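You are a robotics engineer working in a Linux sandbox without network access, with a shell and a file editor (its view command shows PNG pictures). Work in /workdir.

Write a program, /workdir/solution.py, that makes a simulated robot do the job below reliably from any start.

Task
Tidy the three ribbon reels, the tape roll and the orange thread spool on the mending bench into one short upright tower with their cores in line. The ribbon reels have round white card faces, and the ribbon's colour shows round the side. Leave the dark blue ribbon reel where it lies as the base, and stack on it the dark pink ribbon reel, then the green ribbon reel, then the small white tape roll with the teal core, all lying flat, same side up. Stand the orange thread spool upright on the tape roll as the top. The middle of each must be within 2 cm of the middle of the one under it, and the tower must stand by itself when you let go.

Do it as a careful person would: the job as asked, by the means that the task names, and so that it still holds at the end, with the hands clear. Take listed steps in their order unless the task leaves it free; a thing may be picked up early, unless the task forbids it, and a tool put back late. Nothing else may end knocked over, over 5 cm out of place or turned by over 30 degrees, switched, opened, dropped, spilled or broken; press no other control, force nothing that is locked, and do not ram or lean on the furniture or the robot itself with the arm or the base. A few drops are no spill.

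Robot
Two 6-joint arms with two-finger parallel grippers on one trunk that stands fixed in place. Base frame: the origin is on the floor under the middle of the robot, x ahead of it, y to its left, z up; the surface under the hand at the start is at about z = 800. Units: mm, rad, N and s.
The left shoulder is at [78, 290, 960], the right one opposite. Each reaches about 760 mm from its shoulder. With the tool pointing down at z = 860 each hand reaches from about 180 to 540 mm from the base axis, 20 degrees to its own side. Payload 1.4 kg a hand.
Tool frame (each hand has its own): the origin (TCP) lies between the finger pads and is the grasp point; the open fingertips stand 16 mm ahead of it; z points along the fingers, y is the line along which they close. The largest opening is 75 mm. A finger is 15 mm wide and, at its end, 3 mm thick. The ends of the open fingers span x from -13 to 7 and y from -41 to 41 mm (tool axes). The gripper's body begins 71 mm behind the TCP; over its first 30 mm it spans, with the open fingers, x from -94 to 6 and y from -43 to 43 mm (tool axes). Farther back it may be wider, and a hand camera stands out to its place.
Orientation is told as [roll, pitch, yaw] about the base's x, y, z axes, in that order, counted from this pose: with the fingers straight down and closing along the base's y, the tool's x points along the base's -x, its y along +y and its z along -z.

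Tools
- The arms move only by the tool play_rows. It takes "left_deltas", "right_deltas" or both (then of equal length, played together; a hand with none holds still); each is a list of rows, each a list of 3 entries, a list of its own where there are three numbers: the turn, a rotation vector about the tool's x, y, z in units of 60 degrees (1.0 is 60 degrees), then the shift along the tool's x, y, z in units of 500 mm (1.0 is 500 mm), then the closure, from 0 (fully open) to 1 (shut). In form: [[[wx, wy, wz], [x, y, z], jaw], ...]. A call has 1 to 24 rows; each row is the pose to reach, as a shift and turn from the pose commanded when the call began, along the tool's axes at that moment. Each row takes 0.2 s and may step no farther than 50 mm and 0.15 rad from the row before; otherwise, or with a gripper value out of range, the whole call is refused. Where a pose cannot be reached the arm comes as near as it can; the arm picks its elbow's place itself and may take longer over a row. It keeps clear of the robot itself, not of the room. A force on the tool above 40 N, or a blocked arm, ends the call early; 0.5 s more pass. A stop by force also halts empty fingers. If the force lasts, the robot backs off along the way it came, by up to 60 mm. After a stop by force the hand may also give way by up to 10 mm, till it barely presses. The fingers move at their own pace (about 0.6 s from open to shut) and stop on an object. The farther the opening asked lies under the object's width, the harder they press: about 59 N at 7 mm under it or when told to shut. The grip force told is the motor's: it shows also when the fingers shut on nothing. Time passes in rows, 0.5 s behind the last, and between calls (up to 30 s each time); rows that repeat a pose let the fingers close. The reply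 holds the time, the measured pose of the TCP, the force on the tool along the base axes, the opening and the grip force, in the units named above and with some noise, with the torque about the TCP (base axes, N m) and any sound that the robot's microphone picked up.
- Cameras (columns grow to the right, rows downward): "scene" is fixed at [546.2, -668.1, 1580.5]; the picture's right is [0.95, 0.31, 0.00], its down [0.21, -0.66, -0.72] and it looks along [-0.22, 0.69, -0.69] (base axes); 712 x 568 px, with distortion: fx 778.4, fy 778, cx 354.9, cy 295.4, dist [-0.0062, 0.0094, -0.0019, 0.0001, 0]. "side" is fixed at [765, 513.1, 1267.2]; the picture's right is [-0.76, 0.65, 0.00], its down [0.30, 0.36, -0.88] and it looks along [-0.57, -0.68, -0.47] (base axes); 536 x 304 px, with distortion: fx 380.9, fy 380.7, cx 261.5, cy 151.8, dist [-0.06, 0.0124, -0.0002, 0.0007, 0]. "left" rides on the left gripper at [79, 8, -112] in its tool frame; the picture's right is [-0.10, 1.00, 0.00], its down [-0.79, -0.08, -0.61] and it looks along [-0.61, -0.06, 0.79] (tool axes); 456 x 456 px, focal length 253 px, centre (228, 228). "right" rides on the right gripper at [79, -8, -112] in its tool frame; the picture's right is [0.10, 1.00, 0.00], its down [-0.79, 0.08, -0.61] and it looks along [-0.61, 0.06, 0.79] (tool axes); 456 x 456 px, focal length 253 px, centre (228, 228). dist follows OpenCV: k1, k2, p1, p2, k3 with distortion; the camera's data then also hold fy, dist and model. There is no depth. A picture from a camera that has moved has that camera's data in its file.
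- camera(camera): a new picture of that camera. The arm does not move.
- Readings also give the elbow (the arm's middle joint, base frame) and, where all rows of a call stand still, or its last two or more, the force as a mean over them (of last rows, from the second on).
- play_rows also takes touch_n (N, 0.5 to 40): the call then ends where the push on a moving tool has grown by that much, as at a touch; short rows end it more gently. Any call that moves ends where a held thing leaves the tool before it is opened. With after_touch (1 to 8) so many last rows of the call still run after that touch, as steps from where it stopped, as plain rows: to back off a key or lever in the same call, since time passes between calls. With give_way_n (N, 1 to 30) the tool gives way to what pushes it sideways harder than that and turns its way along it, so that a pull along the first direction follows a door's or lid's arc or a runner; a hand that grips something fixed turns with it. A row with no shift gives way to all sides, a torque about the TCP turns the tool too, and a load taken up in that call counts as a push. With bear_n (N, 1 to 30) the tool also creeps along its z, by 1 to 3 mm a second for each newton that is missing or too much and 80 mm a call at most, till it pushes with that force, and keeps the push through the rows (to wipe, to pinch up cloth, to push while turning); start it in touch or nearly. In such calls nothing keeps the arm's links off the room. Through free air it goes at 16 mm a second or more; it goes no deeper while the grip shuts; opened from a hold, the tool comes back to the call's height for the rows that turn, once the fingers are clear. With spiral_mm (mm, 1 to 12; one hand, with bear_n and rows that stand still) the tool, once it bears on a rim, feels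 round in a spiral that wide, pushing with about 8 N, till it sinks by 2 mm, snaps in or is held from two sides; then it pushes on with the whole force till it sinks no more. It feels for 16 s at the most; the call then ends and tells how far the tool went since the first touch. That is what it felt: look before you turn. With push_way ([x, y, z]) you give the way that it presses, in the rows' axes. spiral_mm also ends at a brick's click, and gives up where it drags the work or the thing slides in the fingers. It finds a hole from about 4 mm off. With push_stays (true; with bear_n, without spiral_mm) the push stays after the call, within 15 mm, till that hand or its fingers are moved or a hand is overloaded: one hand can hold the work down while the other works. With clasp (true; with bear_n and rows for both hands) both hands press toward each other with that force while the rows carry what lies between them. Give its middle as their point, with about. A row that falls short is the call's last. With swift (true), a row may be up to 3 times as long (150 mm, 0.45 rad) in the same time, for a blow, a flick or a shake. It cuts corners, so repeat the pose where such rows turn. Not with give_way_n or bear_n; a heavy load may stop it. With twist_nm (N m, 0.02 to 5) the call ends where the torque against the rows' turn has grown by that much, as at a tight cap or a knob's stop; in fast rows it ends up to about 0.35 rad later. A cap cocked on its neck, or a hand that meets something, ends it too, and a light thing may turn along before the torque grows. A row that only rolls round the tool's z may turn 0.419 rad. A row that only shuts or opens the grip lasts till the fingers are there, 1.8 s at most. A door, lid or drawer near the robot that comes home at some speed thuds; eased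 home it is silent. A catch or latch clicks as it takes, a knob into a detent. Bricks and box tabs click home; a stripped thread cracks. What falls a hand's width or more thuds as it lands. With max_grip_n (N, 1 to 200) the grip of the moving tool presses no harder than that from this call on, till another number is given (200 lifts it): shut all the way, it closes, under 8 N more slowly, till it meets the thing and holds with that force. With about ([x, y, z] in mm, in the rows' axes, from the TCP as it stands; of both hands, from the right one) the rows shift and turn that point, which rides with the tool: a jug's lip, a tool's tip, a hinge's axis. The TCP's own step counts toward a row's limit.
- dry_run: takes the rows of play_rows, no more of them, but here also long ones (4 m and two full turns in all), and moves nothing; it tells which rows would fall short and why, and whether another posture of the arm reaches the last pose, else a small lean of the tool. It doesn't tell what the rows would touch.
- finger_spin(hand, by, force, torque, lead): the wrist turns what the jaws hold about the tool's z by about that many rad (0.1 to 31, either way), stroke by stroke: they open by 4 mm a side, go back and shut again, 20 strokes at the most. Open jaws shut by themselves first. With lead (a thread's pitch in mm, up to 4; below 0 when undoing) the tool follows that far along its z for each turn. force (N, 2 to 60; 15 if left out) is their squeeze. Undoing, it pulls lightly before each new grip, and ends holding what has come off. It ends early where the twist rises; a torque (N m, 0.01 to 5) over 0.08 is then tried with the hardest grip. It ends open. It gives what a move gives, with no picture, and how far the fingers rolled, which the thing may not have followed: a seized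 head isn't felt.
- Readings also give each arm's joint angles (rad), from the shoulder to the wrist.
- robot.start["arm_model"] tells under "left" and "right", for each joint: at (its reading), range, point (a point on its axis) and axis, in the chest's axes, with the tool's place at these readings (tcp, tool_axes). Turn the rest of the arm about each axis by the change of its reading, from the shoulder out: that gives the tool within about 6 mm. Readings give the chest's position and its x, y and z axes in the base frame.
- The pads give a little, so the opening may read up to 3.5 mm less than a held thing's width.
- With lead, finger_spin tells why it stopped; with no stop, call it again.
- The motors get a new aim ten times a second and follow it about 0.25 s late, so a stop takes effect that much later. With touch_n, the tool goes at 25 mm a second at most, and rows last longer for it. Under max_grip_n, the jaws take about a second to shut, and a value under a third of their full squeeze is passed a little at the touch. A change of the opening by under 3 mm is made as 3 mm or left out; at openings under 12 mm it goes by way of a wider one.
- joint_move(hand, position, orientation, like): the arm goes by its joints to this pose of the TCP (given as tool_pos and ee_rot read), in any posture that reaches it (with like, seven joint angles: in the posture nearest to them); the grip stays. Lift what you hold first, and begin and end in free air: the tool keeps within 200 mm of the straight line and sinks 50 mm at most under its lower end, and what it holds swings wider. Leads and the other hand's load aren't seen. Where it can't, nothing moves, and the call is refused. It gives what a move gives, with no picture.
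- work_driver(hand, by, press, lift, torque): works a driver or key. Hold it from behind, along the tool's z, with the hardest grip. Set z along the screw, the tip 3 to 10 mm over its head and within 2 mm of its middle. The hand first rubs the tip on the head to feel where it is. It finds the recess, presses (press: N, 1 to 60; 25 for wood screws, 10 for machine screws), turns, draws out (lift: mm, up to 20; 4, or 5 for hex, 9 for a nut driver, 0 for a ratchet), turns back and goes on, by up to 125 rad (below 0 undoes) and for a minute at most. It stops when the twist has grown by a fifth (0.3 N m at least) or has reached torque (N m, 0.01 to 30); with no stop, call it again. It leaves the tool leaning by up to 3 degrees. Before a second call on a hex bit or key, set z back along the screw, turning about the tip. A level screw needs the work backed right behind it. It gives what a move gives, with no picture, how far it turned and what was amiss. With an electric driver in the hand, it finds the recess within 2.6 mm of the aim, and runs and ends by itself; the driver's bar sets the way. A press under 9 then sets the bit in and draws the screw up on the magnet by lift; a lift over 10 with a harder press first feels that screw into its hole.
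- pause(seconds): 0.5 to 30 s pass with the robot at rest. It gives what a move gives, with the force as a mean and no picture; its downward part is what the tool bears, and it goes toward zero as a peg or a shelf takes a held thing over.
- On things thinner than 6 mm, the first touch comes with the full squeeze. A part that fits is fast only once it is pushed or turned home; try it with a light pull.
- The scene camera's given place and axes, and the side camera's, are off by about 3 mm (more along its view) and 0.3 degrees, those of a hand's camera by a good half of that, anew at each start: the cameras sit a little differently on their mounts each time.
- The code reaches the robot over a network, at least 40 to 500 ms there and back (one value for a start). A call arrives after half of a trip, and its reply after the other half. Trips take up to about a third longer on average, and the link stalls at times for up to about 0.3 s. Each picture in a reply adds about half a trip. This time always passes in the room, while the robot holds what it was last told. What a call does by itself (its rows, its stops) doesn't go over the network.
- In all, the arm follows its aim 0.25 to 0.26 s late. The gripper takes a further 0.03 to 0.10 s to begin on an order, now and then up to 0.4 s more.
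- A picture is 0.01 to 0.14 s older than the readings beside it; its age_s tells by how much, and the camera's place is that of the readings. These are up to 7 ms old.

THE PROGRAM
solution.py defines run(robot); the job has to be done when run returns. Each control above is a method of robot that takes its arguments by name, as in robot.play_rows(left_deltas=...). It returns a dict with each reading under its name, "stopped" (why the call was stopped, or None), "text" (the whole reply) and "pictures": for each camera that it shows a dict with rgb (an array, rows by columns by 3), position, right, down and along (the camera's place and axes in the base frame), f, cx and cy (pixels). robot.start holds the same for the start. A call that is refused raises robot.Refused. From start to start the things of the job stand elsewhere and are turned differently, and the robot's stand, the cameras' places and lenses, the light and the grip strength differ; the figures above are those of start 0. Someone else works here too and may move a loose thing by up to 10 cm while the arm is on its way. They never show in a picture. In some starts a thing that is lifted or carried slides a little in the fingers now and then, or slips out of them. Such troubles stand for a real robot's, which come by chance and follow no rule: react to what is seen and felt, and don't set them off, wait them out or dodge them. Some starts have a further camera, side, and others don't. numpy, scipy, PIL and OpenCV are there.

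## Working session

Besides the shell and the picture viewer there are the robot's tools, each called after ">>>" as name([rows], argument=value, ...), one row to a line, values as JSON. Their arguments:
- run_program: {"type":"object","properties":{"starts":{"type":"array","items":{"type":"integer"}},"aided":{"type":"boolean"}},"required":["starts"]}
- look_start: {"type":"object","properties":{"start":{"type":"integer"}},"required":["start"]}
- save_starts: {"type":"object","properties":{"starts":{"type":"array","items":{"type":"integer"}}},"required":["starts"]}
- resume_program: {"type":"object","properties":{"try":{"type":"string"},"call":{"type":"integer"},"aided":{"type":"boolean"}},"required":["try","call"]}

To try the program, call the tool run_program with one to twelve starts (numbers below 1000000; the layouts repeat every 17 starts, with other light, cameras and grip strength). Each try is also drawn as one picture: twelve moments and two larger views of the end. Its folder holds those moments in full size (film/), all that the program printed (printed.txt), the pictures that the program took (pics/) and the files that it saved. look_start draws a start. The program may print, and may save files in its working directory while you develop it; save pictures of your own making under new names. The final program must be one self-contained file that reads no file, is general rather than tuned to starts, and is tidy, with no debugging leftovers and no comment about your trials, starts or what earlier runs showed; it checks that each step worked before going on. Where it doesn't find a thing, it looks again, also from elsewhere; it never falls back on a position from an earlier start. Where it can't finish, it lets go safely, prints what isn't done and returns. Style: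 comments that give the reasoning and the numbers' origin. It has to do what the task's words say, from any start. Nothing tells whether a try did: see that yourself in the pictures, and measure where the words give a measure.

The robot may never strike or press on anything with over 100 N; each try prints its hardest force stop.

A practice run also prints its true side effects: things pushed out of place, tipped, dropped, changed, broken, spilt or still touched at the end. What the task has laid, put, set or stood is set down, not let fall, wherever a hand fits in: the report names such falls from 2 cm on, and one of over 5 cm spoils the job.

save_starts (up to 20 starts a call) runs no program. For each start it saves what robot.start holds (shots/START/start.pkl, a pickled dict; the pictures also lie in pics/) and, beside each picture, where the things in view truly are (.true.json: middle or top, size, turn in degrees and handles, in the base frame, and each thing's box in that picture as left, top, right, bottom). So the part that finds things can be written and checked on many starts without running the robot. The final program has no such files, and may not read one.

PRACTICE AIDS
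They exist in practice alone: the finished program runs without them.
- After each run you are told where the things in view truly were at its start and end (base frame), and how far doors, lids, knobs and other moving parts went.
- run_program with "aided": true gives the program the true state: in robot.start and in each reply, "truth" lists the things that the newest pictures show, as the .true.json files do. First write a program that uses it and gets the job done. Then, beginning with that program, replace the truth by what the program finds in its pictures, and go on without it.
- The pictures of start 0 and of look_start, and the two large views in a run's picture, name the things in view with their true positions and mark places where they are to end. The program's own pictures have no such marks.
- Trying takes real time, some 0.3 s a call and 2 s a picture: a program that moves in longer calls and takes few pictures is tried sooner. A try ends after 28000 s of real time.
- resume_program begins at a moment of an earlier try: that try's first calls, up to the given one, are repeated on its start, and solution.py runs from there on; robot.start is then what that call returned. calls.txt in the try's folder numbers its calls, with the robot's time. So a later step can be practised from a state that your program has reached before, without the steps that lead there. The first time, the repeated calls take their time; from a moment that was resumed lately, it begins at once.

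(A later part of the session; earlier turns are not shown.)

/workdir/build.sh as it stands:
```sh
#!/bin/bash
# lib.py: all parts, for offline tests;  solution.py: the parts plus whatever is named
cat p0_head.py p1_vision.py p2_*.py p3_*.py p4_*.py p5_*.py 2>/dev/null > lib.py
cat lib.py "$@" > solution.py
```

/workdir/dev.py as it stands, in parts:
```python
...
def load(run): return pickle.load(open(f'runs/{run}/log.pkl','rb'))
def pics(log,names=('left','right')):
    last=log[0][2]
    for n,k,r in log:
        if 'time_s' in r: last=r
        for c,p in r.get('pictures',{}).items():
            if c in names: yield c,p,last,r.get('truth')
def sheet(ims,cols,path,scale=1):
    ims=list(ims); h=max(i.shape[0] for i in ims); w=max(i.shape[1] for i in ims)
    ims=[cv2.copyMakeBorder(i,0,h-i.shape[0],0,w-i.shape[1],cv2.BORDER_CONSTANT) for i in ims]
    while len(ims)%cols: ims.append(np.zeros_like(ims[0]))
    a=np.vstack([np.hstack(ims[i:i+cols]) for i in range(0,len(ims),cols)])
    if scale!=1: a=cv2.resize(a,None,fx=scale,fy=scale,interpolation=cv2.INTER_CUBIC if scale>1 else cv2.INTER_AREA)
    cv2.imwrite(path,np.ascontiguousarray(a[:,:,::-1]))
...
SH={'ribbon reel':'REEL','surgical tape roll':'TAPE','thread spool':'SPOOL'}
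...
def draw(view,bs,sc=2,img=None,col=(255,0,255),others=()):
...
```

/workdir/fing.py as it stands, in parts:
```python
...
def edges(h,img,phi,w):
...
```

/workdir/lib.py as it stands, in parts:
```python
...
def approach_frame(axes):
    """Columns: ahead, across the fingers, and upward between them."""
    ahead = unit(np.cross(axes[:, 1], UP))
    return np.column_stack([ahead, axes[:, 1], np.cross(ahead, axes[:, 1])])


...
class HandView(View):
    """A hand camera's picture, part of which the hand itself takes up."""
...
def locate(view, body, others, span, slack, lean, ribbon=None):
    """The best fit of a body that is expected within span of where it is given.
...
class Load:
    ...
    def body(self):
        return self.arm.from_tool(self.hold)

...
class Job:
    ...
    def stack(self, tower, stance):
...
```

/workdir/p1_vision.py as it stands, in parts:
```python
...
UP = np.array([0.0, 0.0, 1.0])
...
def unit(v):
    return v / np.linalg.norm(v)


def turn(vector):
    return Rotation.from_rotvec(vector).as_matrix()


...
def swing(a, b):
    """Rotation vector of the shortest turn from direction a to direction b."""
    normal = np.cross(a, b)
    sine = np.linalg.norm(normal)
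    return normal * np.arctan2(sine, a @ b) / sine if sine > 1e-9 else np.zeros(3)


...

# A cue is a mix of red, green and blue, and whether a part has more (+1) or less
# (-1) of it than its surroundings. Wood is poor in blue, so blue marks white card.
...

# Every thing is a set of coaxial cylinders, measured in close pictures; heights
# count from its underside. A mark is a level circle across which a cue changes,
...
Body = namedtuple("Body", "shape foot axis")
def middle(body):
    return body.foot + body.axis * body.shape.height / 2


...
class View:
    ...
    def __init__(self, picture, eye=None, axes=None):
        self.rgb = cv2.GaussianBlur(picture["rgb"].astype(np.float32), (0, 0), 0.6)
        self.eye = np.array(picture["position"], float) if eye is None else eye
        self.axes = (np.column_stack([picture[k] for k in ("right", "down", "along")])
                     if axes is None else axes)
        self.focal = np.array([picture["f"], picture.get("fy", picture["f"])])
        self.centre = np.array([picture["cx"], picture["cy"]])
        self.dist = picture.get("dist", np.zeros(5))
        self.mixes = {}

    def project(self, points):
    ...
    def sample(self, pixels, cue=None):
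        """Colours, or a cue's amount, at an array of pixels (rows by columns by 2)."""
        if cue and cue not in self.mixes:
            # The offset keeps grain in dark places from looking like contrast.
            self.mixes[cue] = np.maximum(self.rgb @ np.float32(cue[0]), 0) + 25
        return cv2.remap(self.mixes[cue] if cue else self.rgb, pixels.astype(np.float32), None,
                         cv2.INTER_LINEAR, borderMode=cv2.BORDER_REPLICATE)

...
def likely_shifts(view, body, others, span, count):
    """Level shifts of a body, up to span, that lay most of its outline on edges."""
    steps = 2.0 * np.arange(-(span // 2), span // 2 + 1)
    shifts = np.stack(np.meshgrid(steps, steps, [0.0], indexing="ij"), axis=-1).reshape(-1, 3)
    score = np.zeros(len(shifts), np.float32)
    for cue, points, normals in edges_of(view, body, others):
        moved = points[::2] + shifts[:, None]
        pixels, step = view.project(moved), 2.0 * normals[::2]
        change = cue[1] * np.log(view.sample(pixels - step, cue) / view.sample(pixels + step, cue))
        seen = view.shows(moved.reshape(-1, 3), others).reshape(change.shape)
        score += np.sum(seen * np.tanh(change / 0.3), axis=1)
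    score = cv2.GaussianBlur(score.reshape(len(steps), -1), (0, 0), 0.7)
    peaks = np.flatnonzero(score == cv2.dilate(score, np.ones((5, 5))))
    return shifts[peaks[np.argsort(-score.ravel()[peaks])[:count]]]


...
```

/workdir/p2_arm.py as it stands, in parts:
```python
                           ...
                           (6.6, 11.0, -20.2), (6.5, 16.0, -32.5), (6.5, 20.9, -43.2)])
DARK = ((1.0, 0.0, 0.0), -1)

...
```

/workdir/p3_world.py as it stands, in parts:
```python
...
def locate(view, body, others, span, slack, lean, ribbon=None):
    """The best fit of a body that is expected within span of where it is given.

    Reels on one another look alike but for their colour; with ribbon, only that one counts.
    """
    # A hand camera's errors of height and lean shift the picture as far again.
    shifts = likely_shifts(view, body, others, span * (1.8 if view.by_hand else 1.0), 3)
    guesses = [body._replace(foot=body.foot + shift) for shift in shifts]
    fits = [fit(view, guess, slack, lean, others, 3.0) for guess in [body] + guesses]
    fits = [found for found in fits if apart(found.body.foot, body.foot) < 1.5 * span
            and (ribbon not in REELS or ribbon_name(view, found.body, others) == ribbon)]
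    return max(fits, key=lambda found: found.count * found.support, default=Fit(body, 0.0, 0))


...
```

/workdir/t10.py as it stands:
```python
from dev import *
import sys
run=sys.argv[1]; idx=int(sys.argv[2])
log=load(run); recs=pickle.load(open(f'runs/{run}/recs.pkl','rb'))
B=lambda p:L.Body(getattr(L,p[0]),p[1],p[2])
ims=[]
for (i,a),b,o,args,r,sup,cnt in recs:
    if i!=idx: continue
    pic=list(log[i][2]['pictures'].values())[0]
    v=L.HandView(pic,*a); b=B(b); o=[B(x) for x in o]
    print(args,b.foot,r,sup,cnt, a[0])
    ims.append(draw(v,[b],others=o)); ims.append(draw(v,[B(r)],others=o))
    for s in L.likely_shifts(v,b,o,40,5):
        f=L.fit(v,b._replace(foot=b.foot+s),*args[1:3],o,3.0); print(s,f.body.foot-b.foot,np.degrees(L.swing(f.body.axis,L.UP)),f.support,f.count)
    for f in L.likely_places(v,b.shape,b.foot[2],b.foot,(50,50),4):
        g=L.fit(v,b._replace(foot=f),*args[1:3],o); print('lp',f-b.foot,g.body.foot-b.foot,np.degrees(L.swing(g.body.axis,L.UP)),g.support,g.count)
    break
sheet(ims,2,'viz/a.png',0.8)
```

View /workdir/viz/a.png

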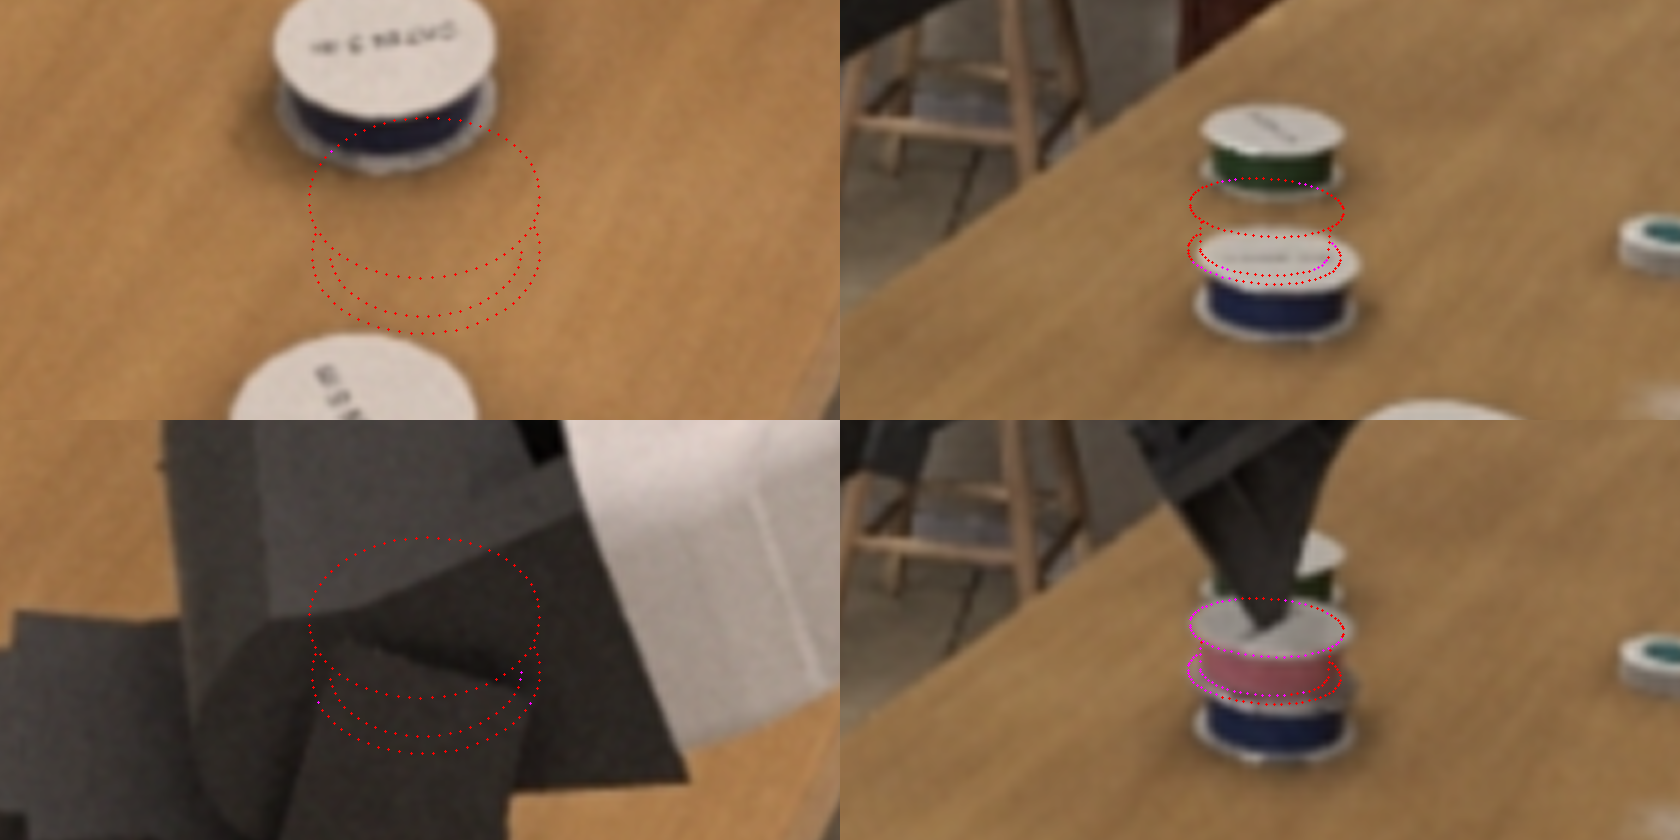

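```bash
cd /workdir && sed -n 100,135p runs/008_start22/out.txt | cut -c1-170; echo; sed -n 12,120p runs/008_start32/out.txt | grep -v '^   miss' | cut -c1-150
```

```text
  see spool off [0.6 0.4 0. ] lean [ 0.  0. -0.] sup 96 79
   miss [-1.6 -0.1  0.5]
      #84 right []
  see spool off [ 1.8  1.6 -0.4] lean [ 0.  -0.1  0. ] sup 89 73
   miss [-1.3  0.7  0.5]
      #87 right [([496.0, -91.0, 844.0], 1)]
  held off [-4.5 -2.2  0.1] lean [ 0.1  0.1 -0. ] sup 85 85 70 w 29.0
      #90 right [([330.0, 26.0, 939.0], 2)]
  held off [ 0. -0.  0.] lean [ 0.3 -0.5  0. ] sup 82 82 60 w 29.0
  see green reel off [-1.6  4.1  4.2] lean [ 0.3 -0.9  0. ] sup 95 69
  measure tape roll [-11.1  -9.9   0.1] sup 36 8
Setback: the tape roll is not where it was
      #92 right [([326.0, 22.0, 954.0], 2)]
      #94 right [([333.0, 27.0, 947.0], 2)]
  held off [-0. -0.  0.] lean [ 0.1  0.3 -0. ] sup 84 84 62 w 29.0
  see green reel off [ 3.8  1.8 -0.9] lean [ 0.3  0.5 -0. ] sup 98 64
  measure tape roll [ 2.   3.8 -0.1] sup 100 18
Setback: the tape roll is not where it was
      #96 right [([330.0, 22.0, 959.0], 2)]
      #98 right [([330.0, 30.0, 945.0], 2)]
  held off [ 0. -0.  0.] lean [-0.  -0.3  0. ] sup 80 80 59 w 29.0
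  see green reel off [-1.6  6.8  0.2] lean [-1.1 -0.8  0. ] sup 99 66
  measure tape roll [-2.   7.9  0.5] sup 91 21
      #100 right [([335.0, 43.0, 921.0], 3)]
  held off [-0.  0.  0.] lean [ 0.5 -0.1  0. ] sup 80 80 52 w 29.0
  see green reel off [-1.   1.2  0.3] lean [-0. -0.  0.] sup 96 64
   miss [-0.7 -2.6 -1.7]
      #102 right [([334.0, 46.0, 920.0], 3)]
  held off [-0.  0.  0.] lean [ 0.5 -0.1  0. ] sup 80 80 52 w 29.0
  see green reel off [ 0.2 -0.2  0.5] lean [-0.  0.  0.] sup 98 64
   miss [-0.3 -0.1 -2.8]
      #104 right [([336.0, 48.0, 911.0], 2)]
  held off [-0. -0.  0.] lean [ 0.4 -0.   0. ] sup 80 80 52 w 29.0
   down [-1.1 -1.2  0. ]
   down [-1.1 -1.2  0. ]
      #107 right [([335.0, 47.0, 910.0], 0)]

  see pink reel off [-0.  -0.4 -0.2] lean [-0.1 -0.   0. ] sup 93 113
      #18 right [([447.0, -77.0, 832.0], 1)]
  held off [-0.6 -0.2 -1. ] lean [ 0.3 -0.2  0. ] sup 76 76 88 w 65.6
      #19 scene [([447.0, -77.0, 833.0], 1)]
      #21 right [([552.0, -47.0, 870.0], 0)]
  held off [-2.1 -0.7  0. ] lean [ 0.2 -0.1  0. ] sup 36 68 74 w 64.5
  see blue reel off [ 3.5 -2.6  3.3] lean [-0.8  1.2  0. ] sup 99 85
      #23 right [([562.0, -45.0, 851.0], 1)]
  held off [ 0.  0. -0.] lean [ 0.  -0.2  0. ] sup 73 73 74 w 64.5
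  see blue reel off [ 1.1 -0.6 -0.4] lean [ 0.   0.1 -0. ] sup 100 82
      #25 right [([569.0, -43.0, 838.0], 1)]
  held off [0. 0. 0.] lean [ 0.   0.1 -0. ] sup 73 73 66 w 64.5
   down [1.1 0.2 0.3]
   down [1.1 0.2 0.3]
      #28 right [([569.0, -43.0, 836.0], 0)]
  measure pink reel [-1.4 -0.3 -1.4] sup 72 63
      #29 scene []
survey {'spool': [434, -201, 800], 'tape ': [580, 185, 800], 'blue ': [563, -40, 800], 'green': [371, 165, 800], 'pink ': [563, -39, 824]} []
PLAN green reel right cost 0.1 tilt 30.0 grip 2.0 spot None
      #31 right []
  see green reel off [ 4.4 -2.8  0.7] lean [ 0.5 -0.8  0. ] sup 99 123
      #32 scene []
      #34 right []
  see green reel off [ 1.9 -1.4 -0.2] lean [ 0. -0.  0.] sup 96 120
      #36 right []
  see green reel off [0.4 0.  0.4] lean [-0.  0.  0.] sup 100 125
      #38 right []
  see green reel off [-1.5  1.9  0.1] lean [-0.2  0.1  0. ] sup 95 126
      #41 right [([371.0, 151.0, 827.0], 1)]
  held off [ 0.  -0.1 -0.2] lean [ 1. -1.  0.] sup 87 87 112 w 65.0
      #42 scene [([372.0, 152.0, 827.0], 1)]
      #45 right [([552.0, -45.0, 897.0], 1)]
  held off [0. 0. 0.] lean [ 0.  -0.1  0. ] sup 83 83 95 w 65.0
  see pink reel off [ 1.9 -5.5 -2.6] lean [ 1.  -0.8  0. ] sup 66 41
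      #47 right [([563.0, -45.0, 871.0], 1)]
  held off [0. 0. 0.] lean [ 0.3 -0.4  0. ] sup 84 84 89 w 65.0
  see pink reel off [ 0.1 -0.9 -0.6] lean [-0. -0.  0.] sup 51 23
Setback: the pink reel is not where it was
      #49 right [([558.0, -48.0, 886.0], 1)]
      #50 scene []
      #51 side []
      #53 right [([551.0, -43.0, 894.0], 0)]
  held off [-0.8 -0.2 -0.2] lean [ 0.1 -0.2  0. ] sup 67 82 88 w 64.1
  see pink reel off [ 1.6 -1.9  0.3] lean [ 0.7 -0.7  0. ] sup 72 38
      #55 right [([561.0, -42.0, 875.0], 1)]
  held off [ 0. -0.  0.] lean [ 0.1 -0.1  0. ] sup 88 88 89 w 64.1
  see pink reel off [ 1.5 -2.8 -1.1] lean [ 0.  0. -0.] sup 65 33
Setback: the pink reel is not where it was
      #57 right [([557.0, -44.0, 890.0], 1)]
      #58 scene []
      #59 side []
      #61 right [([411.0, 141.0, 831.0], 2)]
  held off [ 0.  0. -0.] lean [-0.1  0.1  0. ] sup 90 90 111 w 64.1
      #63 right [([419.0, 150.0, 813.0], 1)]
  held off [0. 0. 0.] lean [-0.5  0.6  0. ] sup 95 95 119 w 64.1
   down [ 3.  -0.6  3.9]
   down [ 3.  -0.6  3.9]
      #66 scene []
survey {'spool': [434, -201, 800], 'tape ': [580, 185, 800], 'blue ': [563, -40, 800], 'pink ': [563, -39, 824], 'green': [416, 152, 800]} []
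PLAN green reel right cost 0.7 tilt 35.0 grip 2.0 spot None
      #68 right []
  see green reel off [1.4 0.9 2.4] lean [-2.   0.5  0. ] sup 98 122
      #69 scene []
      #71 right []
  see green reel off [ 2.4 -1.5 -0.7] lean [-0. -0.  0.] sup 98 127
      #73 right []
  see green reel off [ 0.1 -0.1 -0.1] lean [-0.  0.  0.] sup 100 130
      #75 right []
  see green reel off [0.5 1.  0.3] lean [-0.1  0.   0. ] sup 97 130
      #78 right [([412.0, 138.0, 827.0], 1)]
  held off [-1.4 -1.9 -1.1] lean [ 0.6 -0.8  0. ] sup 90 90 113 w 64.3
      #79 scene []
      #81 right [([554.0, -50.0, 898.0], 1)]
  held off [0. 0. 0.] lean [ 0.4 -0.1  0. ] sup 85 85 94 w 64.3
  see pink reel off [ -2.5 -13.    2. ] lean [ 7.1 -4.4  0. ] sup 62 47
Setback: the pink reel is not where it was
      #83 right [([549.0, -55.0, 908.0], 1)]
      #84 scene []
      #86 right [([551.0, -35.0, 899.0], 1)]
  held off [ 0. -0.  0.] lean [-0.  -0.1  0. ] sup 93 93 103 w 64.3
  see pink reel off [ 1.8 -5.2 -2.5] lean [ 1.3 -1.7  0. ] sup 84 56
      #88 right [([561.0, -40.0, 873.0], 1)]
  held off [-0. -0.  0.] lean [ 0.1 -0.2  0. ] sup 91 91 94 w 64.3
  see pink reel off [ 0.2 -2.2  0.2] lean [ 0.  0. -0.] sup 78 46
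      #90 right [([570.0, -42.0, 836.0], 0), ([565.0, -40.0, 860.0], 0)]
  held off [ 0. -0.  0.] lean [ 0. -0.  0.] sup 88 88 82 w 64.3
   down [-1.5  1.6 -1.5]
   down [-1.5  1.6 -1.5]
      #93 right [([566.0, -40.0, 860.0], 0)]
  measure green reel [-1.3  2.9 -0. ] sup 93 92
      #94 scene []
survey {'spool': [434, -201, 800], 'tape ': [580, 185, 800], 'blue ': [563, -40, 800], 'pink ': [563, -39, 824], 'green': [560, -35, 848]} []
PLAN tape roll left cost 0.8 tilt 40.0 grip 11.0 spot None
      #100 left []
  see tape roll off [ -1.6 -13.3  -0.6] lean [ 1.4 -1.1  0. ] sup 25 19
Setback: the tape roll is not where it was
      #105 scene []
survey {'spool': [434, -201, 800], 'tape ': [580, 185, 800], 'blue ': [563, -40, 800], 'pink ': [563, -39, 824], 'green': [560, -35, 848]} []
PLAN tape roll left cost 1.2 tilt 40.0 grip 11.0 spot None
      #108 left []
```

```bash
cd /workdir && cat > v3.py <<'E'
# draw the recorded locate results: run:idx[:n]
from dev import *
import sys
B=lambda p:L.Body(getattr(L,p[0]),p[1],p[2])
ims=[]
for a in sys.argv[1:]:
    run,idx,*n=a.split(':'); idx=int(idx); n=int(n[0]) if n else 0
    log=load(run); recs=[r for r in pickle.load(open(f'runs/{run}/recs.pkl','rb')) if r[0][0]==idx]
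    (i,aa),b,o,args,r,sup,cnt=recs[n]
    v=L.HandView(list(log[i][2]['pictures'].values())[0],*aa); o=[B(x) for x in o]
    f=L.locate(v,B(b),o,*args); print(a,b[0],args,'was',r[1]-b[1],round(sup,2),cnt,'now',f.body.foot-b[1],round(f.support,2),f.count)
    im=draw(v,[f.body],sc=3,others=o); c=(v.project(L.middle(B(b)))*3).astype(int); x=np.clip(c[0]-260,0,456*3-520); y=np.clip(c[1]-240,0,456*3-480)
    im=im[y:y+480,x:x+520].copy(); cv2.putText(im,a[4:],(5,20),0,.6,(255,0,0),2); ims.append(im)
sheet(ims,min(3,len(ims)),'viz/a.png')
E
python3 v3.py 008_start32:47 008_start32:55 008_start32:81 008_start32:100 008_start22:90:1 008_start22:94:1
```

```text
008_start32:47 REEL (8, 4.0, 0.003, 'pink reel') was [ 0.12 -0.87 -0.6 ] 0.51 23 now [ 0.12 -0.87 -0.6 ] 0.51 23
008_start32:55 REEL (8, 4.0, 0.003, 'pink reel') was [ 1.48 -2.75 -1.1 ] 0.65 33 now [ 1.48 -2.75 -1.1 ] 0.65 33
008_start32:81 REEL (24, (15, 15, 5), 0.06, 'pink reel') was [ -2.47 -12.96   2.01] 0.62 47 now [ -2.47 -12.96   2.01] 0.62 47
008_start32:100 TAPE (24, (15, 15, 15), 0.06, None) was [ -1.62 -13.3   -0.59] 0.25 19 now [ -1.62 -13.3   -0.59] 0.25 19
008_start22:90:1 TAPE (12, (8, 8, 1.5), 0.01, 'tape roll') was [-11.15  -9.89   0.12] 0.36 8 now [-11.15  -9.89   0.12] 0.36 8
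008_start22:94:1 TAPE (12, (8, 8, 1.5), 0.01, 'tape roll') was [ 1.98  3.8  -0.12] 1.0 18 now [ 1.98  3.8  -0.12] 1.0 18
```

View /workdir/viz/a.png

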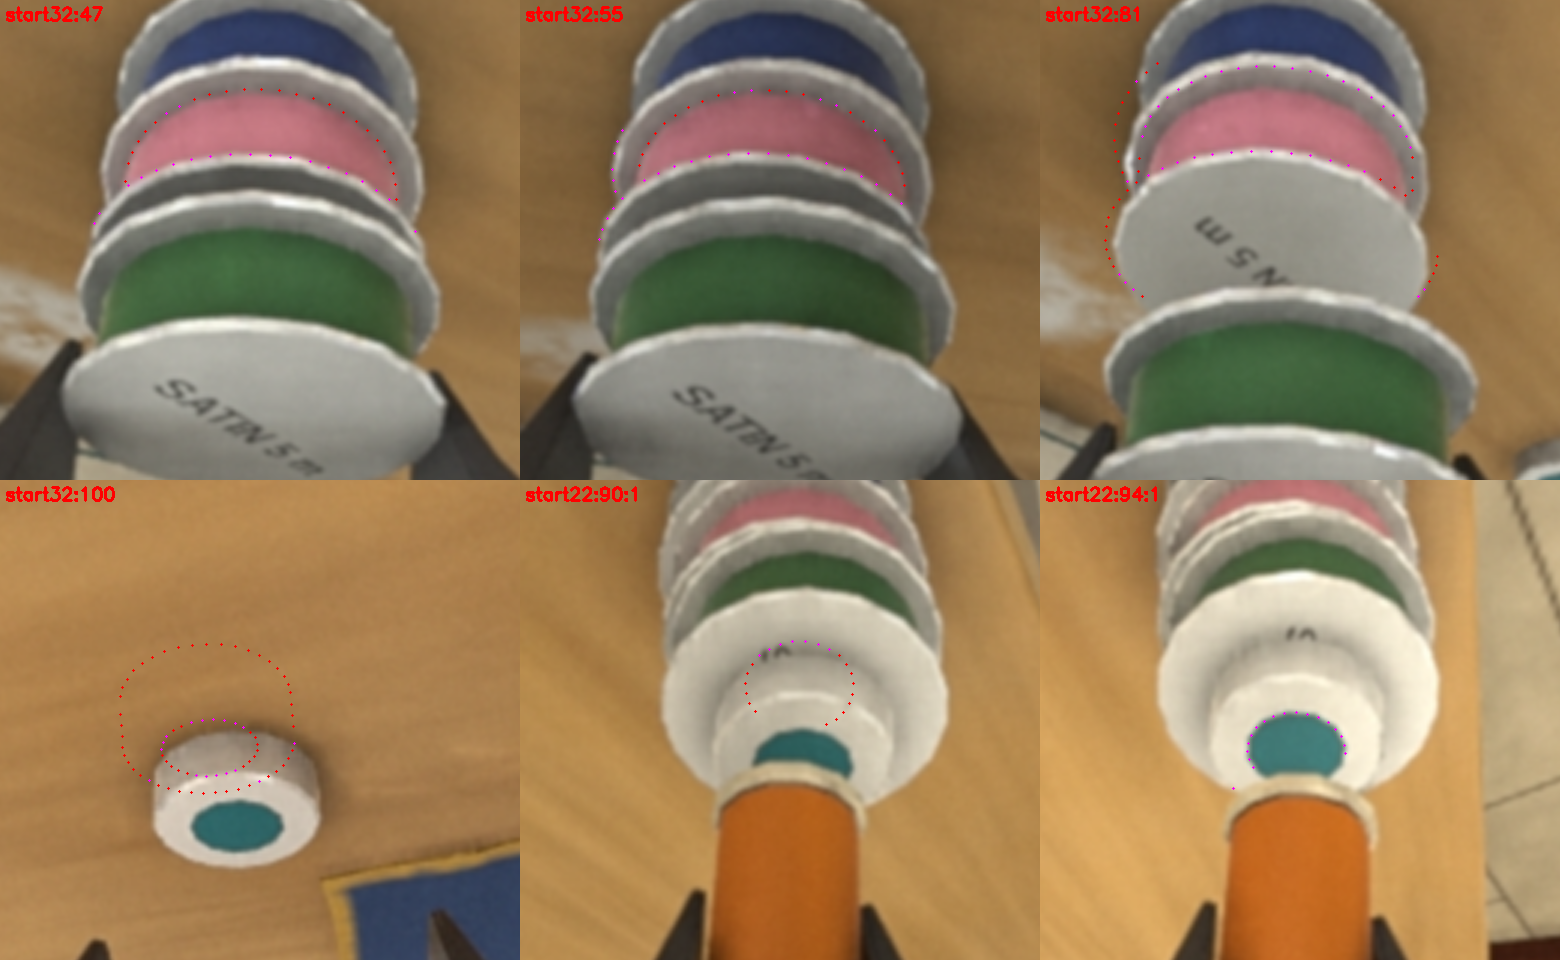

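```bash
cd /workdir && python3 t10.py 008_start32 100; grep -h -B2 'measure tape' runs/008_start{17,23,27,32,19,24}/out.txt | grep -v held | cut -c1-120; for s in 17 27 32; do grep -B4 'measure tape' runs/008_start$s/out.txt | grep '#' | tail -1; done
```

```text
(24, (15, 15, 15), 0.06, None) [580.27 185.04 800.  ] ('TAPE', array([578.66, 171.74, 799.41]), array([0.02, 0.02, 1.  ])) 0.25333333333333335 19 [550.5 191.2 884.3]
[ 40. -20.   0.] [ 11.72 -11.14  14.34] [ 0.16  3.63 -0.  ] 1.0 75
[14.  6.  0.] [15.12  5.25 -0.71] [ 0.02 -0.62  0.  ] 0.10666666666666667 8
[ -2. -12.   0.] [ -1.62 -13.3   -0.59] [ 1.41 -1.15  0.  ] 0.25333333333333335 19
[  8. -38.   0.] [  4.71 -36.78   3.08] [ 1.13  0.62 -0.  ] 0.08 6
[4. 0. 0.] [ 5.4  -1.34 -2.09] [-1.94 -1.89  0.  ] 0.24 18
lp [ 36. -20.   0.] [ 11.72 -11.13  14.34] [ 0.16  3.64 -0.  ] 1.0 75
lp [14.  8.  0.] [11.72  9.84  2.76] [ 1.11  0.64 -0.  ] 0.12 9
   down [-0.2 -0.1  0.6]
      #76 left [([569.0, 62.0, 860.0], 0)]
  measure tape roll [ 1.2 -1.7  1.2] sup 89 41
--
  see green reel off [1.8 7.2 2.1] lean [-1.7  0.8  0. ] sup 96 72
  measure tape roll [2.7 7.4 0.7] sup 77 34
--
   down [-0.5  0.1  0.9]
      #71 left [([451.0, -32.0, 878.0], 0)]
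  measure tape roll [ 1.3 -0.3  0.9] sup 100 47
--
  see green reel off [-3.9  6.1  0.3] lean [ 0.7 -1.3  0. ] sup 100 69
  measure tape roll [-3.5  6.8  0.1] sup 91 21
--
   down [-1.5 -0.4  2.1]
      #85 left [([486.0, -19.0, 878.0], 0)]
  measure tape roll [-2.4 -1.7  1.3] sup 100 34
--
  see green reel off [-6.6  8.6  0.2] lean [ 0.6 -1.   0. ] sup 97 66
  measure tape roll [-3.1 11.5 -0.1] sup 76 26
--
   down [-1.1 -1.2  1. ]
      #130 left []
  measure tape roll [ 2.1 -0.8  2.3] sup 92 46
--
  see green reel off [ 1.4 -6.3  1.8] lean [ 0.5 -0.3  0. ] sup 86 59
  measure tape roll [ 3.2 -3.9  0.1] sup 100 43
--
   down [ 1.8 -0.4  2.4]
      #92 left [([616.0, -90.0, 878.0], 0)]
  measure tape roll [-2.8  2.5  3. ] sup 85 46
--
  see green reel off [ 0.2 -9.2  0.2] lean [ 0.9 -0.4  0. ] sup 89 65
  measure tape roll [ 4.3 -9.3 -0.7] sup 98 42
--
   down [ 0.1 -0.2  2.2]
      #90 left [([557.0, -30.0, 860.0], 0), ([558.0, -32.0, 878.0], 0)]
  measure tape roll [ 2.8 -1.3  0.9] sup 80 41
--
  see green reel off [-6.3 -9.7  1.3] lean [ 1.9 -1.6  0. ] sup 97 62
  measure tape roll [-4.6 -7.5 -0.5] sup 100 28
      #92 left [([558.0, 60.0, 939.0], 2)]
      #101 right [([479.0, -37.0, 940.0], 1)]
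      #148 right [([551.0, -42.0, 944.0], 0)]
```

```bash
cd /workdir && cp p1_vision.py bak_p1.txt && cp p3_world.py bak_p3.txt && python3 - <<'E'
p=open('p1_vision.py').read()
old=p[p.index("# A cue is a mix"):p.index("# Every thing is a set")]
new='''# A cue is the least of some mixes of red, green and blue, and whether a part has more (+1)
# or less (-1) of it than its surroundings. Wood is poor in blue, so blue marks white card.
# The blue and green ribbons lack red; the pink one has less green than its red would suggest.
WHITE = (((0.0, 0.0, 1.0),), 1)
RIBBON = (((1.0, 0.0, 0.0), (-0.6, 1.6, 0.0)), -1)
TEAL = (((1.0, 0.0, 0.0),), -1)
ORANGE = (((1.0, -0.5, -0.5),), 1)

'''
p=p.replace(old,new)
p=p.replace("np.maximum(self.rgb @ np.float32(cue[0]), 0) + 25","np.maximum(np.min([self.rgb @ np.float32(mix) for mix in cue[0]], axis=0), 0) + 25")
open('p1_vision.py','w').write(p)
p=open('p2_arm.py').read()
p=p.replace("DARK = ((1.0, 0.0, 0.0), -1)","DARK = (((1.0, 0.0, 0.0),), -1)")
open('p2_arm.py','w').write(p)
E
./build.sh devwrap.py; cat > t11.py <<'E'
# replay every recorded hand locate with the present code
from dev import *
import sys,glob,time
from multiprocessing import Pool
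B=lambda p:L.Body(getattr(L,p[0]),p[1],p[2])
def one(d):
    out=[];S=[]
    run=d[5:]; log=load(run); recs=pickle.load(open(f'{d}/recs.pkl','rb'))
    for k,((i,a),b,o,args,r,sup,cnt) in enumerate(recs):
        if args[0]==16 or (run=='008_start33' and i>39): continue
        pic=list(log[i][2]['pictures'].values())[0]
        v=L.HandView(pic,*a); t=time.process_time(); f=L.locate(v,B(b),[B(x) for x in o],*args)
        dd=np.linalg.norm(f.body.foot-r[1]); S.append((b[0]=='REEL',sup,f.support,time.process_time()-t))
        if (dd>2.5 and max(sup,f.support)>.6) or (sup>=.65)!=(f.support>=.65) or f.support<.72: out.append(' '.join(map(str,(run,i,b[0],args[0],args[3:],'old',(r[1]-b[1]).round(1),round(sup,2),cnt,'new',(f.body.foot-b[1]).round(1),round(f.support,2),f.count))))
    return out,S
if __name__=='__main__':
    R=Pool(2).map(one,sorted(sum([glob.glob(f'runs/{a}*') for a in sys.argv[1:]],[])))
    for o,_ in R: [print(x) for x in o]
    S=np.array(sum([s for _,s in R],[])); m=S[:,0]>0
    print(len(S),'reel old',np.percentile(S[m,1],[1,5,25,50]),'new',np.percentile(S[m,2],[1,5,25,50]),'t',S[:,3].mean())
E
OMP_NUM_THREADS=1 python3 t11.py 007 008
```

```text
007_start1 8 REEL 24 (None,) old [  2.9 -23.4  -7.7] 0.37 45 new [  3.3 -23.9  13.8] 0.94 116
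007_start1 98 SPOOL 24 (None,) old [-5.2  0.8 -0.4] 0.14 12 new [-5.2  0.8 -0.4] 0.14 12
007_start13 92 SPOOL 8 (None,) old [ 1.2 -2.8  1. ] 0.71 60 new [ 1.2 -2.8  1. ] 0.71 60
007_start9 67 REEL 8 ('pink reel',) old [ 0.5 -0.2 -0.7] 0.77 34 new [ 2.1 -1.1 -2.8] 0.95 40
008_start19 103 SPOOL 8 (None,) old [ 2.1  2.  -0.1] 0.65 55 new [ 2.1  2.  -0.1] 0.65 55
008_start22 90 TAPE 12 ('tape roll',) old [-11.1  -9.9   0.1] 0.36 8 new [-11.1  -9.9   0.1] 0.36 8
008_start25 95 SPOOL 8 (None,) old [ 3.5  0.8 -1.1] 0.66 56 new [ 3.5  0.8 -1.1] 0.66 56
008_start25 97 SPOOL 8 (None,) old [-0.3  0.2  0.2] 0.71 60 new [-0.3  0.2  0.2] 0.71 60
008_start27 57 REEL 8 ('pink reel',) old [ 0.   0.3 -0.6] 0.84 36 new [ 1.4 -1.  -2.9] 1.0 40
008_start28 99 SPOOL 8 (None,) old [ 0.6 -0.4  0.6] 0.71 60 new [ 0.6 -0.4  0.6] 0.71 60
008_start32 47 REEL 8 ('pink reel',) old [ 0.1 -0.9 -0.6] 0.51 23 new [ 0.5 -0.7 -0.9] 0.87 39
008_start32 55 REEL 8 ('pink reel',) old [ 1.5 -2.8 -1.1] 0.65 33 new [ 2.5 -2.8 -2. ] 0.86 44
008_start32 81 REEL 24 ('pink reel',) old [ -2.5 -13.    2. ] 0.62 47 new [ 4.8 -4.5 -1.7] 0.88 61
008_start32 100 TAPE 24 (None,) old [ -1.6 -13.3  -0.6] 0.25 19 new [ -1.6 -13.3  -0.6] 0.25 19
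516 reel old [0.65 0.8  0.91 0.97] new [0.84 0.88 0.95 0.98] t 0.12747426473837215
```

```bash
cd /workdir && python3 v3.py 008_start19:103 008_start25:95 008_start28:99 007_start13:92 007_start1:113 008_start32:100
```

```text
008_start19:103 SPOOL (8, 4.0, 0.003, None) was [ 2.13  2.01 -0.12] 0.65 55 now [ 2.13  2.01 -0.12] 0.65 55
008_start25:95 SPOOL (8, 4.0, 0.003, None) was [ 3.5   0.81 -1.07] 0.66 56 now [ 3.5   0.81 -1.07] 0.66 56
008_start28:99 SPOOL (8, 4.0, 0.003, None) was [ 0.59 -0.42  0.59] 0.71 60 now [ 0.59 -0.42  0.59] 0.71 60
007_start13:92 SPOOL (8, 4.0, 0.003, None) was [ 1.17 -2.85  0.95] 0.71 60 now [ 1.17 -2.85  0.95] 0.71 60
007_start1:113 SPOOL (8, 4.0, 0.003, None) was [1.52 2.21 0.45] 0.73 61 now [1.52 2.21 0.45] 0.73 61
008_start32:100 TAPE (24, (15, 15, 15), 0.06, None) was [ -1.62 -13.3   -0.59] 0.25 19 now [ -1.62 -13.3   -0.59] 0.25 19
```

View /workdir/viz/a.png

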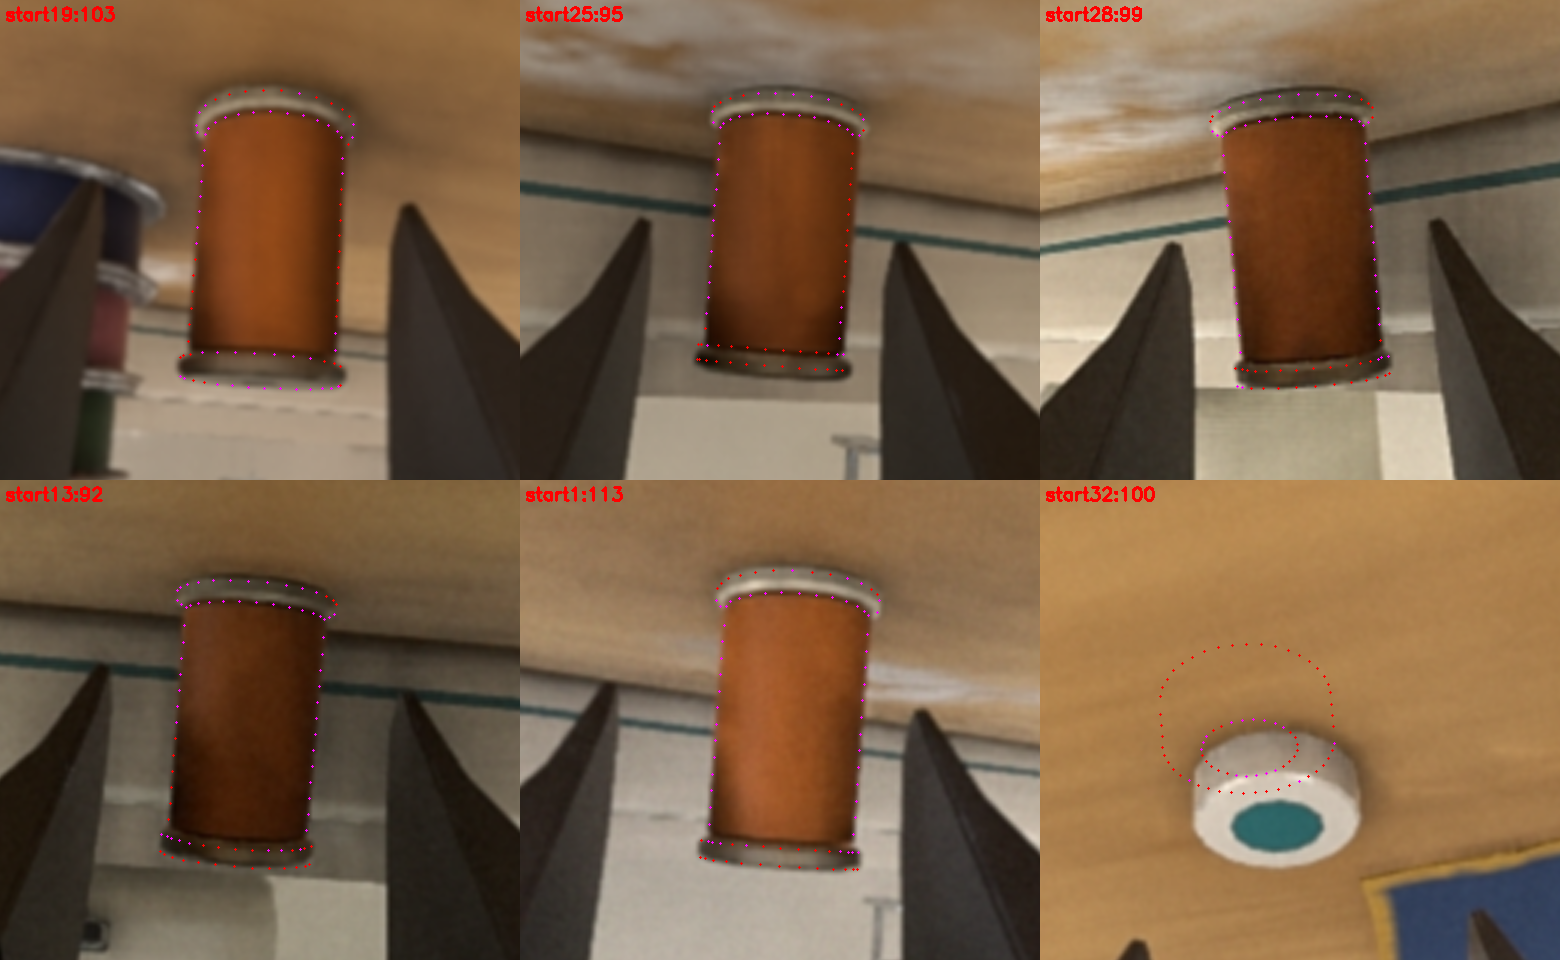

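```bash
cd /workdir && python3 - <<'E'
p=open('p1_vision.py').read()
old=p[p.index("# A cue is the least"):p.index("# Every thing is a set")]
new='''# A cue is an amount made of red, green and blue, and whether a part has more (+1) or less (-1)
# of it than its surroundings. Wood is poor in blue, so blue marks white card. The blue and
# green ribbons lack red; the pink one has less green than its red would suggest.
Cue = namedtuple("Cue", "amount sign")
WHITE = Cue(lambda r, g, b: b, 1)
RIBBON = Cue(lambda r, g, b: np.minimum(r, 1.6 * g - 0.6 * r), -1)
ORANGE = Cue(lambda r, g, b: r - (g + b) / 2, 1)
TEAL = DARK = Cue(lambda r, g, b: r, -1)

'''
p=p.replace(old,new)
p=p.replace("np.maximum(np.min([self.rgb @ np.float32(mix) for mix in cue[0]], axis=0), 0) + 25","np.maximum(cue.amount(*cv2.split(self.rgb)), 0) + 25")
p=p.replace("cue[1]","cue.sign").replace("self.mixes","self.amounts")
p=p.replace('''    """Level shifts of a body, up to span, that lay most of its outline on edges."""
    steps = 2.0 * np.arange(-(span // 2), span // 2 + 1)
    shifts = np.stack(np.meshgrid(steps, steps, [0.0], indexing="ij"), axis=-1).reshape(-1, 3)
''','''    """Shifts of a body, up to span, that lay most of its outline on edges.

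    They are level for a fixed camera, and across the line of sight for a hand's, whose height is unsure.
    """
    steps = 2.0 * np.arange(-(span // 2), span // 2 + 1)
    shifts = np.stack(np.meshgrid(steps, steps, [0.0], indexing="ij"), axis=-1).reshape(-1, 3)
    if view.by_hand:
        shifts = shifts @ turn(swing(UP, unit(view.eye - middle(body)))).T
''')
open('p1_vision.py','w').write(p)
p=open('p2_arm.py').read()
p=p.replace("DARK = (((1.0, 0.0, 0.0),), -1)\n","")
open('p2_arm.py','w').write(p)
p=open('p3_world.py').read()
p=p.replace('''    # A hand camera's errors of height and lean shift the picture as far again.
    shifts = likely_shifts(view, body, others, span * (1.8 if view.by_hand else 1.0), 3)
''','''    shifts = likely_shifts(view, body, others, 1.5 * span, 3)
''')
open('p3_world.py','w').write(p)
E
./build.sh devwrap.py; OMP_NUM_THREADS=1 python3 t11.py 007 008
```

```text
007_start1 8 REEL 24 (None,) old [  2.9 -23.4  -7.7] 0.37 45 new [  3.3 -23.9  13.8] 0.94 116
007_start1 98 SPOOL 24 (None,) old [-5.2  0.8 -0.4] 0.14 12 new [-1.1 23.2 34.5] 0.23 18
007_start13 92 SPOOL 8 (None,) old [ 1.2 -2.8  1. ] 0.71 60 new [ 1.2 -2.8  1. ] 0.71 60
007_start9 67 REEL 8 ('pink reel',) old [ 0.5 -0.2 -0.7] 0.77 34 new [ 2.1 -1.1 -2.8] 0.95 40
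008_start19 103 SPOOL 8 (None,) old [ 2.1  2.  -0.1] 0.65 55 new [ 2.1  2.  -0.1] 0.65 55
008_start22 90 TAPE 12 ('tape roll',) old [-11.1  -9.9   0.1] 0.36 8 new [-12.1   6.    3.5] 0.27 7
008_start24 112 TAPE 12 ('tape roll',) old [-4.6 -7.5 -0.5] 1.0 28 new [-2.2 -6.1 -3.2] 1.0 28
008_start25 95 SPOOL 8 (None,) old [ 3.5  0.8 -1.1] 0.66 56 new [ 0.3 -0.1 -0.1] 0.64 54
008_start25 97 SPOOL 8 (None,) old [-0.3  0.2  0.2] 0.71 60 new [-0.5  0.1  0.3] 0.66 56
008_start28 99 SPOOL 8 (None,) old [ 0.6 -0.4  0.6] 0.71 60 new [ 0.6 -0.4  0.6] 0.71 60
008_start32 47 REEL 8 ('pink reel',) old [ 0.1 -0.9 -0.6] 0.51 23 new [ 0.5 -0.7 -0.9] 0.87 39
008_start32 55 REEL 8 ('pink reel',) old [ 1.5 -2.8 -1.1] 0.65 33 new [ 2.5 -2.8 -2. ] 0.86 44
008_start32 81 REEL 24 ('pink reel',) old [ -2.5 -13.    2. ] 0.62 47 new [ 4.8 -4.5 -1.7] 0.88 61
008_start32 100 TAPE 24 (None,) old [ -1.6 -13.3  -0.6] 0.25 19 new [ 11.5 -11.1  14.5] 1.0 75
516 reel old [0.65 0.8  0.91 0.97] new [0.84 0.88 0.95 0.98] t 0.1276166334263567
```

```bash
cd /workdir && cat > sl.py <<'E'
# true slides: the held thing's true middle in the hand's read frame, between pictures
from dev import *
import sys,glob
from scipy.spatial.transform import Rotation as R
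for d in sorted(sum([glob.glob(f'runs/{a}*') for a in sys.argv[1:]],[])):
    log=load(d[5:]); last=log[0][2]; prev=None; out=[]
    for i,(n,k,r) in enumerate(log):
        if 'left_tool_pos' in r: last=r
        if n=='camera' and k['camera'] in('left','right'):
            h=k['camera']
            if last[h+'_finger_force']<3: prev=None; continue
            p=np.array(last[h+'_tool_pos']); A=R.from_euler('xyz',last[h+'_ee_rot']).as_matrix()@L.FINGERS_DOWN
            ts=[t for t in r.get('truth',[]) if t['name'] in SH]
            if not ts: continue
            t=min(ts,key=lambda t:np.linalg.norm(np.array(t['centre'])-p)); c=A.T@(np.array(t['centre'])-p)
            if prev is not None and prev[1]==t['name']:
                dd=L.approach_frame(A).T@A@(c-prev[0])
                if np.linalg.norm(dd[[0,2]])>5.5: out.append((i,t['name'][:6],dd.round(0).tolist(),t['tilt']))
            prev=(c,t['name'])
    if out: print(d[5:],out)
E
python3 sl.py 005 006 007 008; sed -n 116,134p runs/008_start24/out.txt; python3 - <<'E'
import sys; sys.path.insert(0,'/workdir')
from dev import *
log=load('008_start24')
for i in range(106,118): print(i,log[i][0],log[i][2].get('text','')[:60].replace('\n',' | '), log[i][2].get('right_finger_force'), log[i][2].get('left_finger_force'))
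E
```

```text
005_start0 [(20, 'ribbon', [6.0, -6.0, 5.0], 1)]
005_start2 [(51, 'ribbon', [3.0, 6.0, 6.0], 1)]
006_start13 [(105, 'surgic', [-7.0, -2.0, -8.0], 2), (109, 'surgic', [4.0, 0.0, 5.0], 3), (115, 'surgic', [8.0, 0.0, 8.0], 5)]
006_start2 [(44, 'ribbon', [2.0, 8.0, 5.0], 0), (101, 'thread', [-1.0, 5.0, -8.0], 2)]
007_start4 [(20, 'ribbon', [5.0, -8.0, 3.0], 1)]
008_start17 [(21, 'ribbon', [5.0, -7.0, 5.0], 0), (92, 'thread', [-4.0, -7.0, -5.0], 2)]
008_start19 [(57, 'ribbon', [3.0, 6.0, 6.0], 1)]
008_start24 [(54, 'ribbon', [5.0, 4.0, 6.0], 1)]
  see spool off [ 1.2 -2.5 -0.2] lean [-0.  0.  0.] sup 95 62
   miss [-2.2  1.9 -1.1]
      #105 right []
  see spool off [ 0.5  0.1 -0.3] lean [-0.  0.  0.] sup 97 63
   miss [-2.8  1.  -1.2]
      #107 right []
  see spool off [ 3.3  2.1 -0.6] lean [-0. -0.  0.] sup 88 58
   miss [-3.8 -1.6  1.4]
      #110 right [([484.0, -67.0, 833.0], 1)]
  held off [ -6.4  -3.9 -11.9] lean [ 0.1 -0.1  0. ] sup 45 98 65 w 28.2
      #112 right [([555.0, -30.0, 943.0], 1)]
  held off [ 1.1  0.7 -1.9] lean [ 1.4 -1.9  0. ] sup 78 96 77 w 28.2
  see green reel off [-6.3 -9.7  1.3] lean [ 1.9 -1.6  0. ] sup 97 62
  measure tape roll [-4.6 -7.5 -0.5] sup 100 28
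      #114 right [([550.0, -41.0, 916.0], 1)]
  held off [ 0.  0. -0.] lean [ 0.2 -0.5  0. ] sup 93 93 63 w 28.2
  see green reel off [0.8 0.4 0. ] lean [-0.1  0.   0. ] sup 100 64
   miss [-1.5  0.8 -5.1]
      #116 right [([550.0, -41.0, 921.0], 2)]
106 play_rows time_s: 171.0 | left_tool_pos: [287.9, 429.2, 962.8] | left_ee_r 0.1 0.2
107 camera taken None None
108 play_rows time_s: 174.8 | left_tool_pos: [287.9, 429.2, 962.8] | left_ee_r 7.9 0.0
109 play_rows time_s: 176.6 | left_tool_pos: [287.9, 429.2, 962.8] | left_ee_r 7.5 0.0
110 camera taken None None
111 play_rows time_s: 180.7 | left_tool_pos: [287.9, 429.2, 962.8] | left_ee_r 7.6 0.0
112 camera taken None None
113 play_rows time_s: 183.9 | left_tool_pos: [287.9, 429.2, 962.8] | left_ee_r 7.7 0.0
114 camera taken None None
115 play_rows time_s: 185.8 | left_tool_pos: [287.9, 429.2, 962.8] | left_ee_r 7.0 0.0
116 camera taken None None
117 play_rows time_s: 187.7 | left_tool_pos: [287.9, 429.2, 962.8] | left_ee_r 7.6 0.0
```

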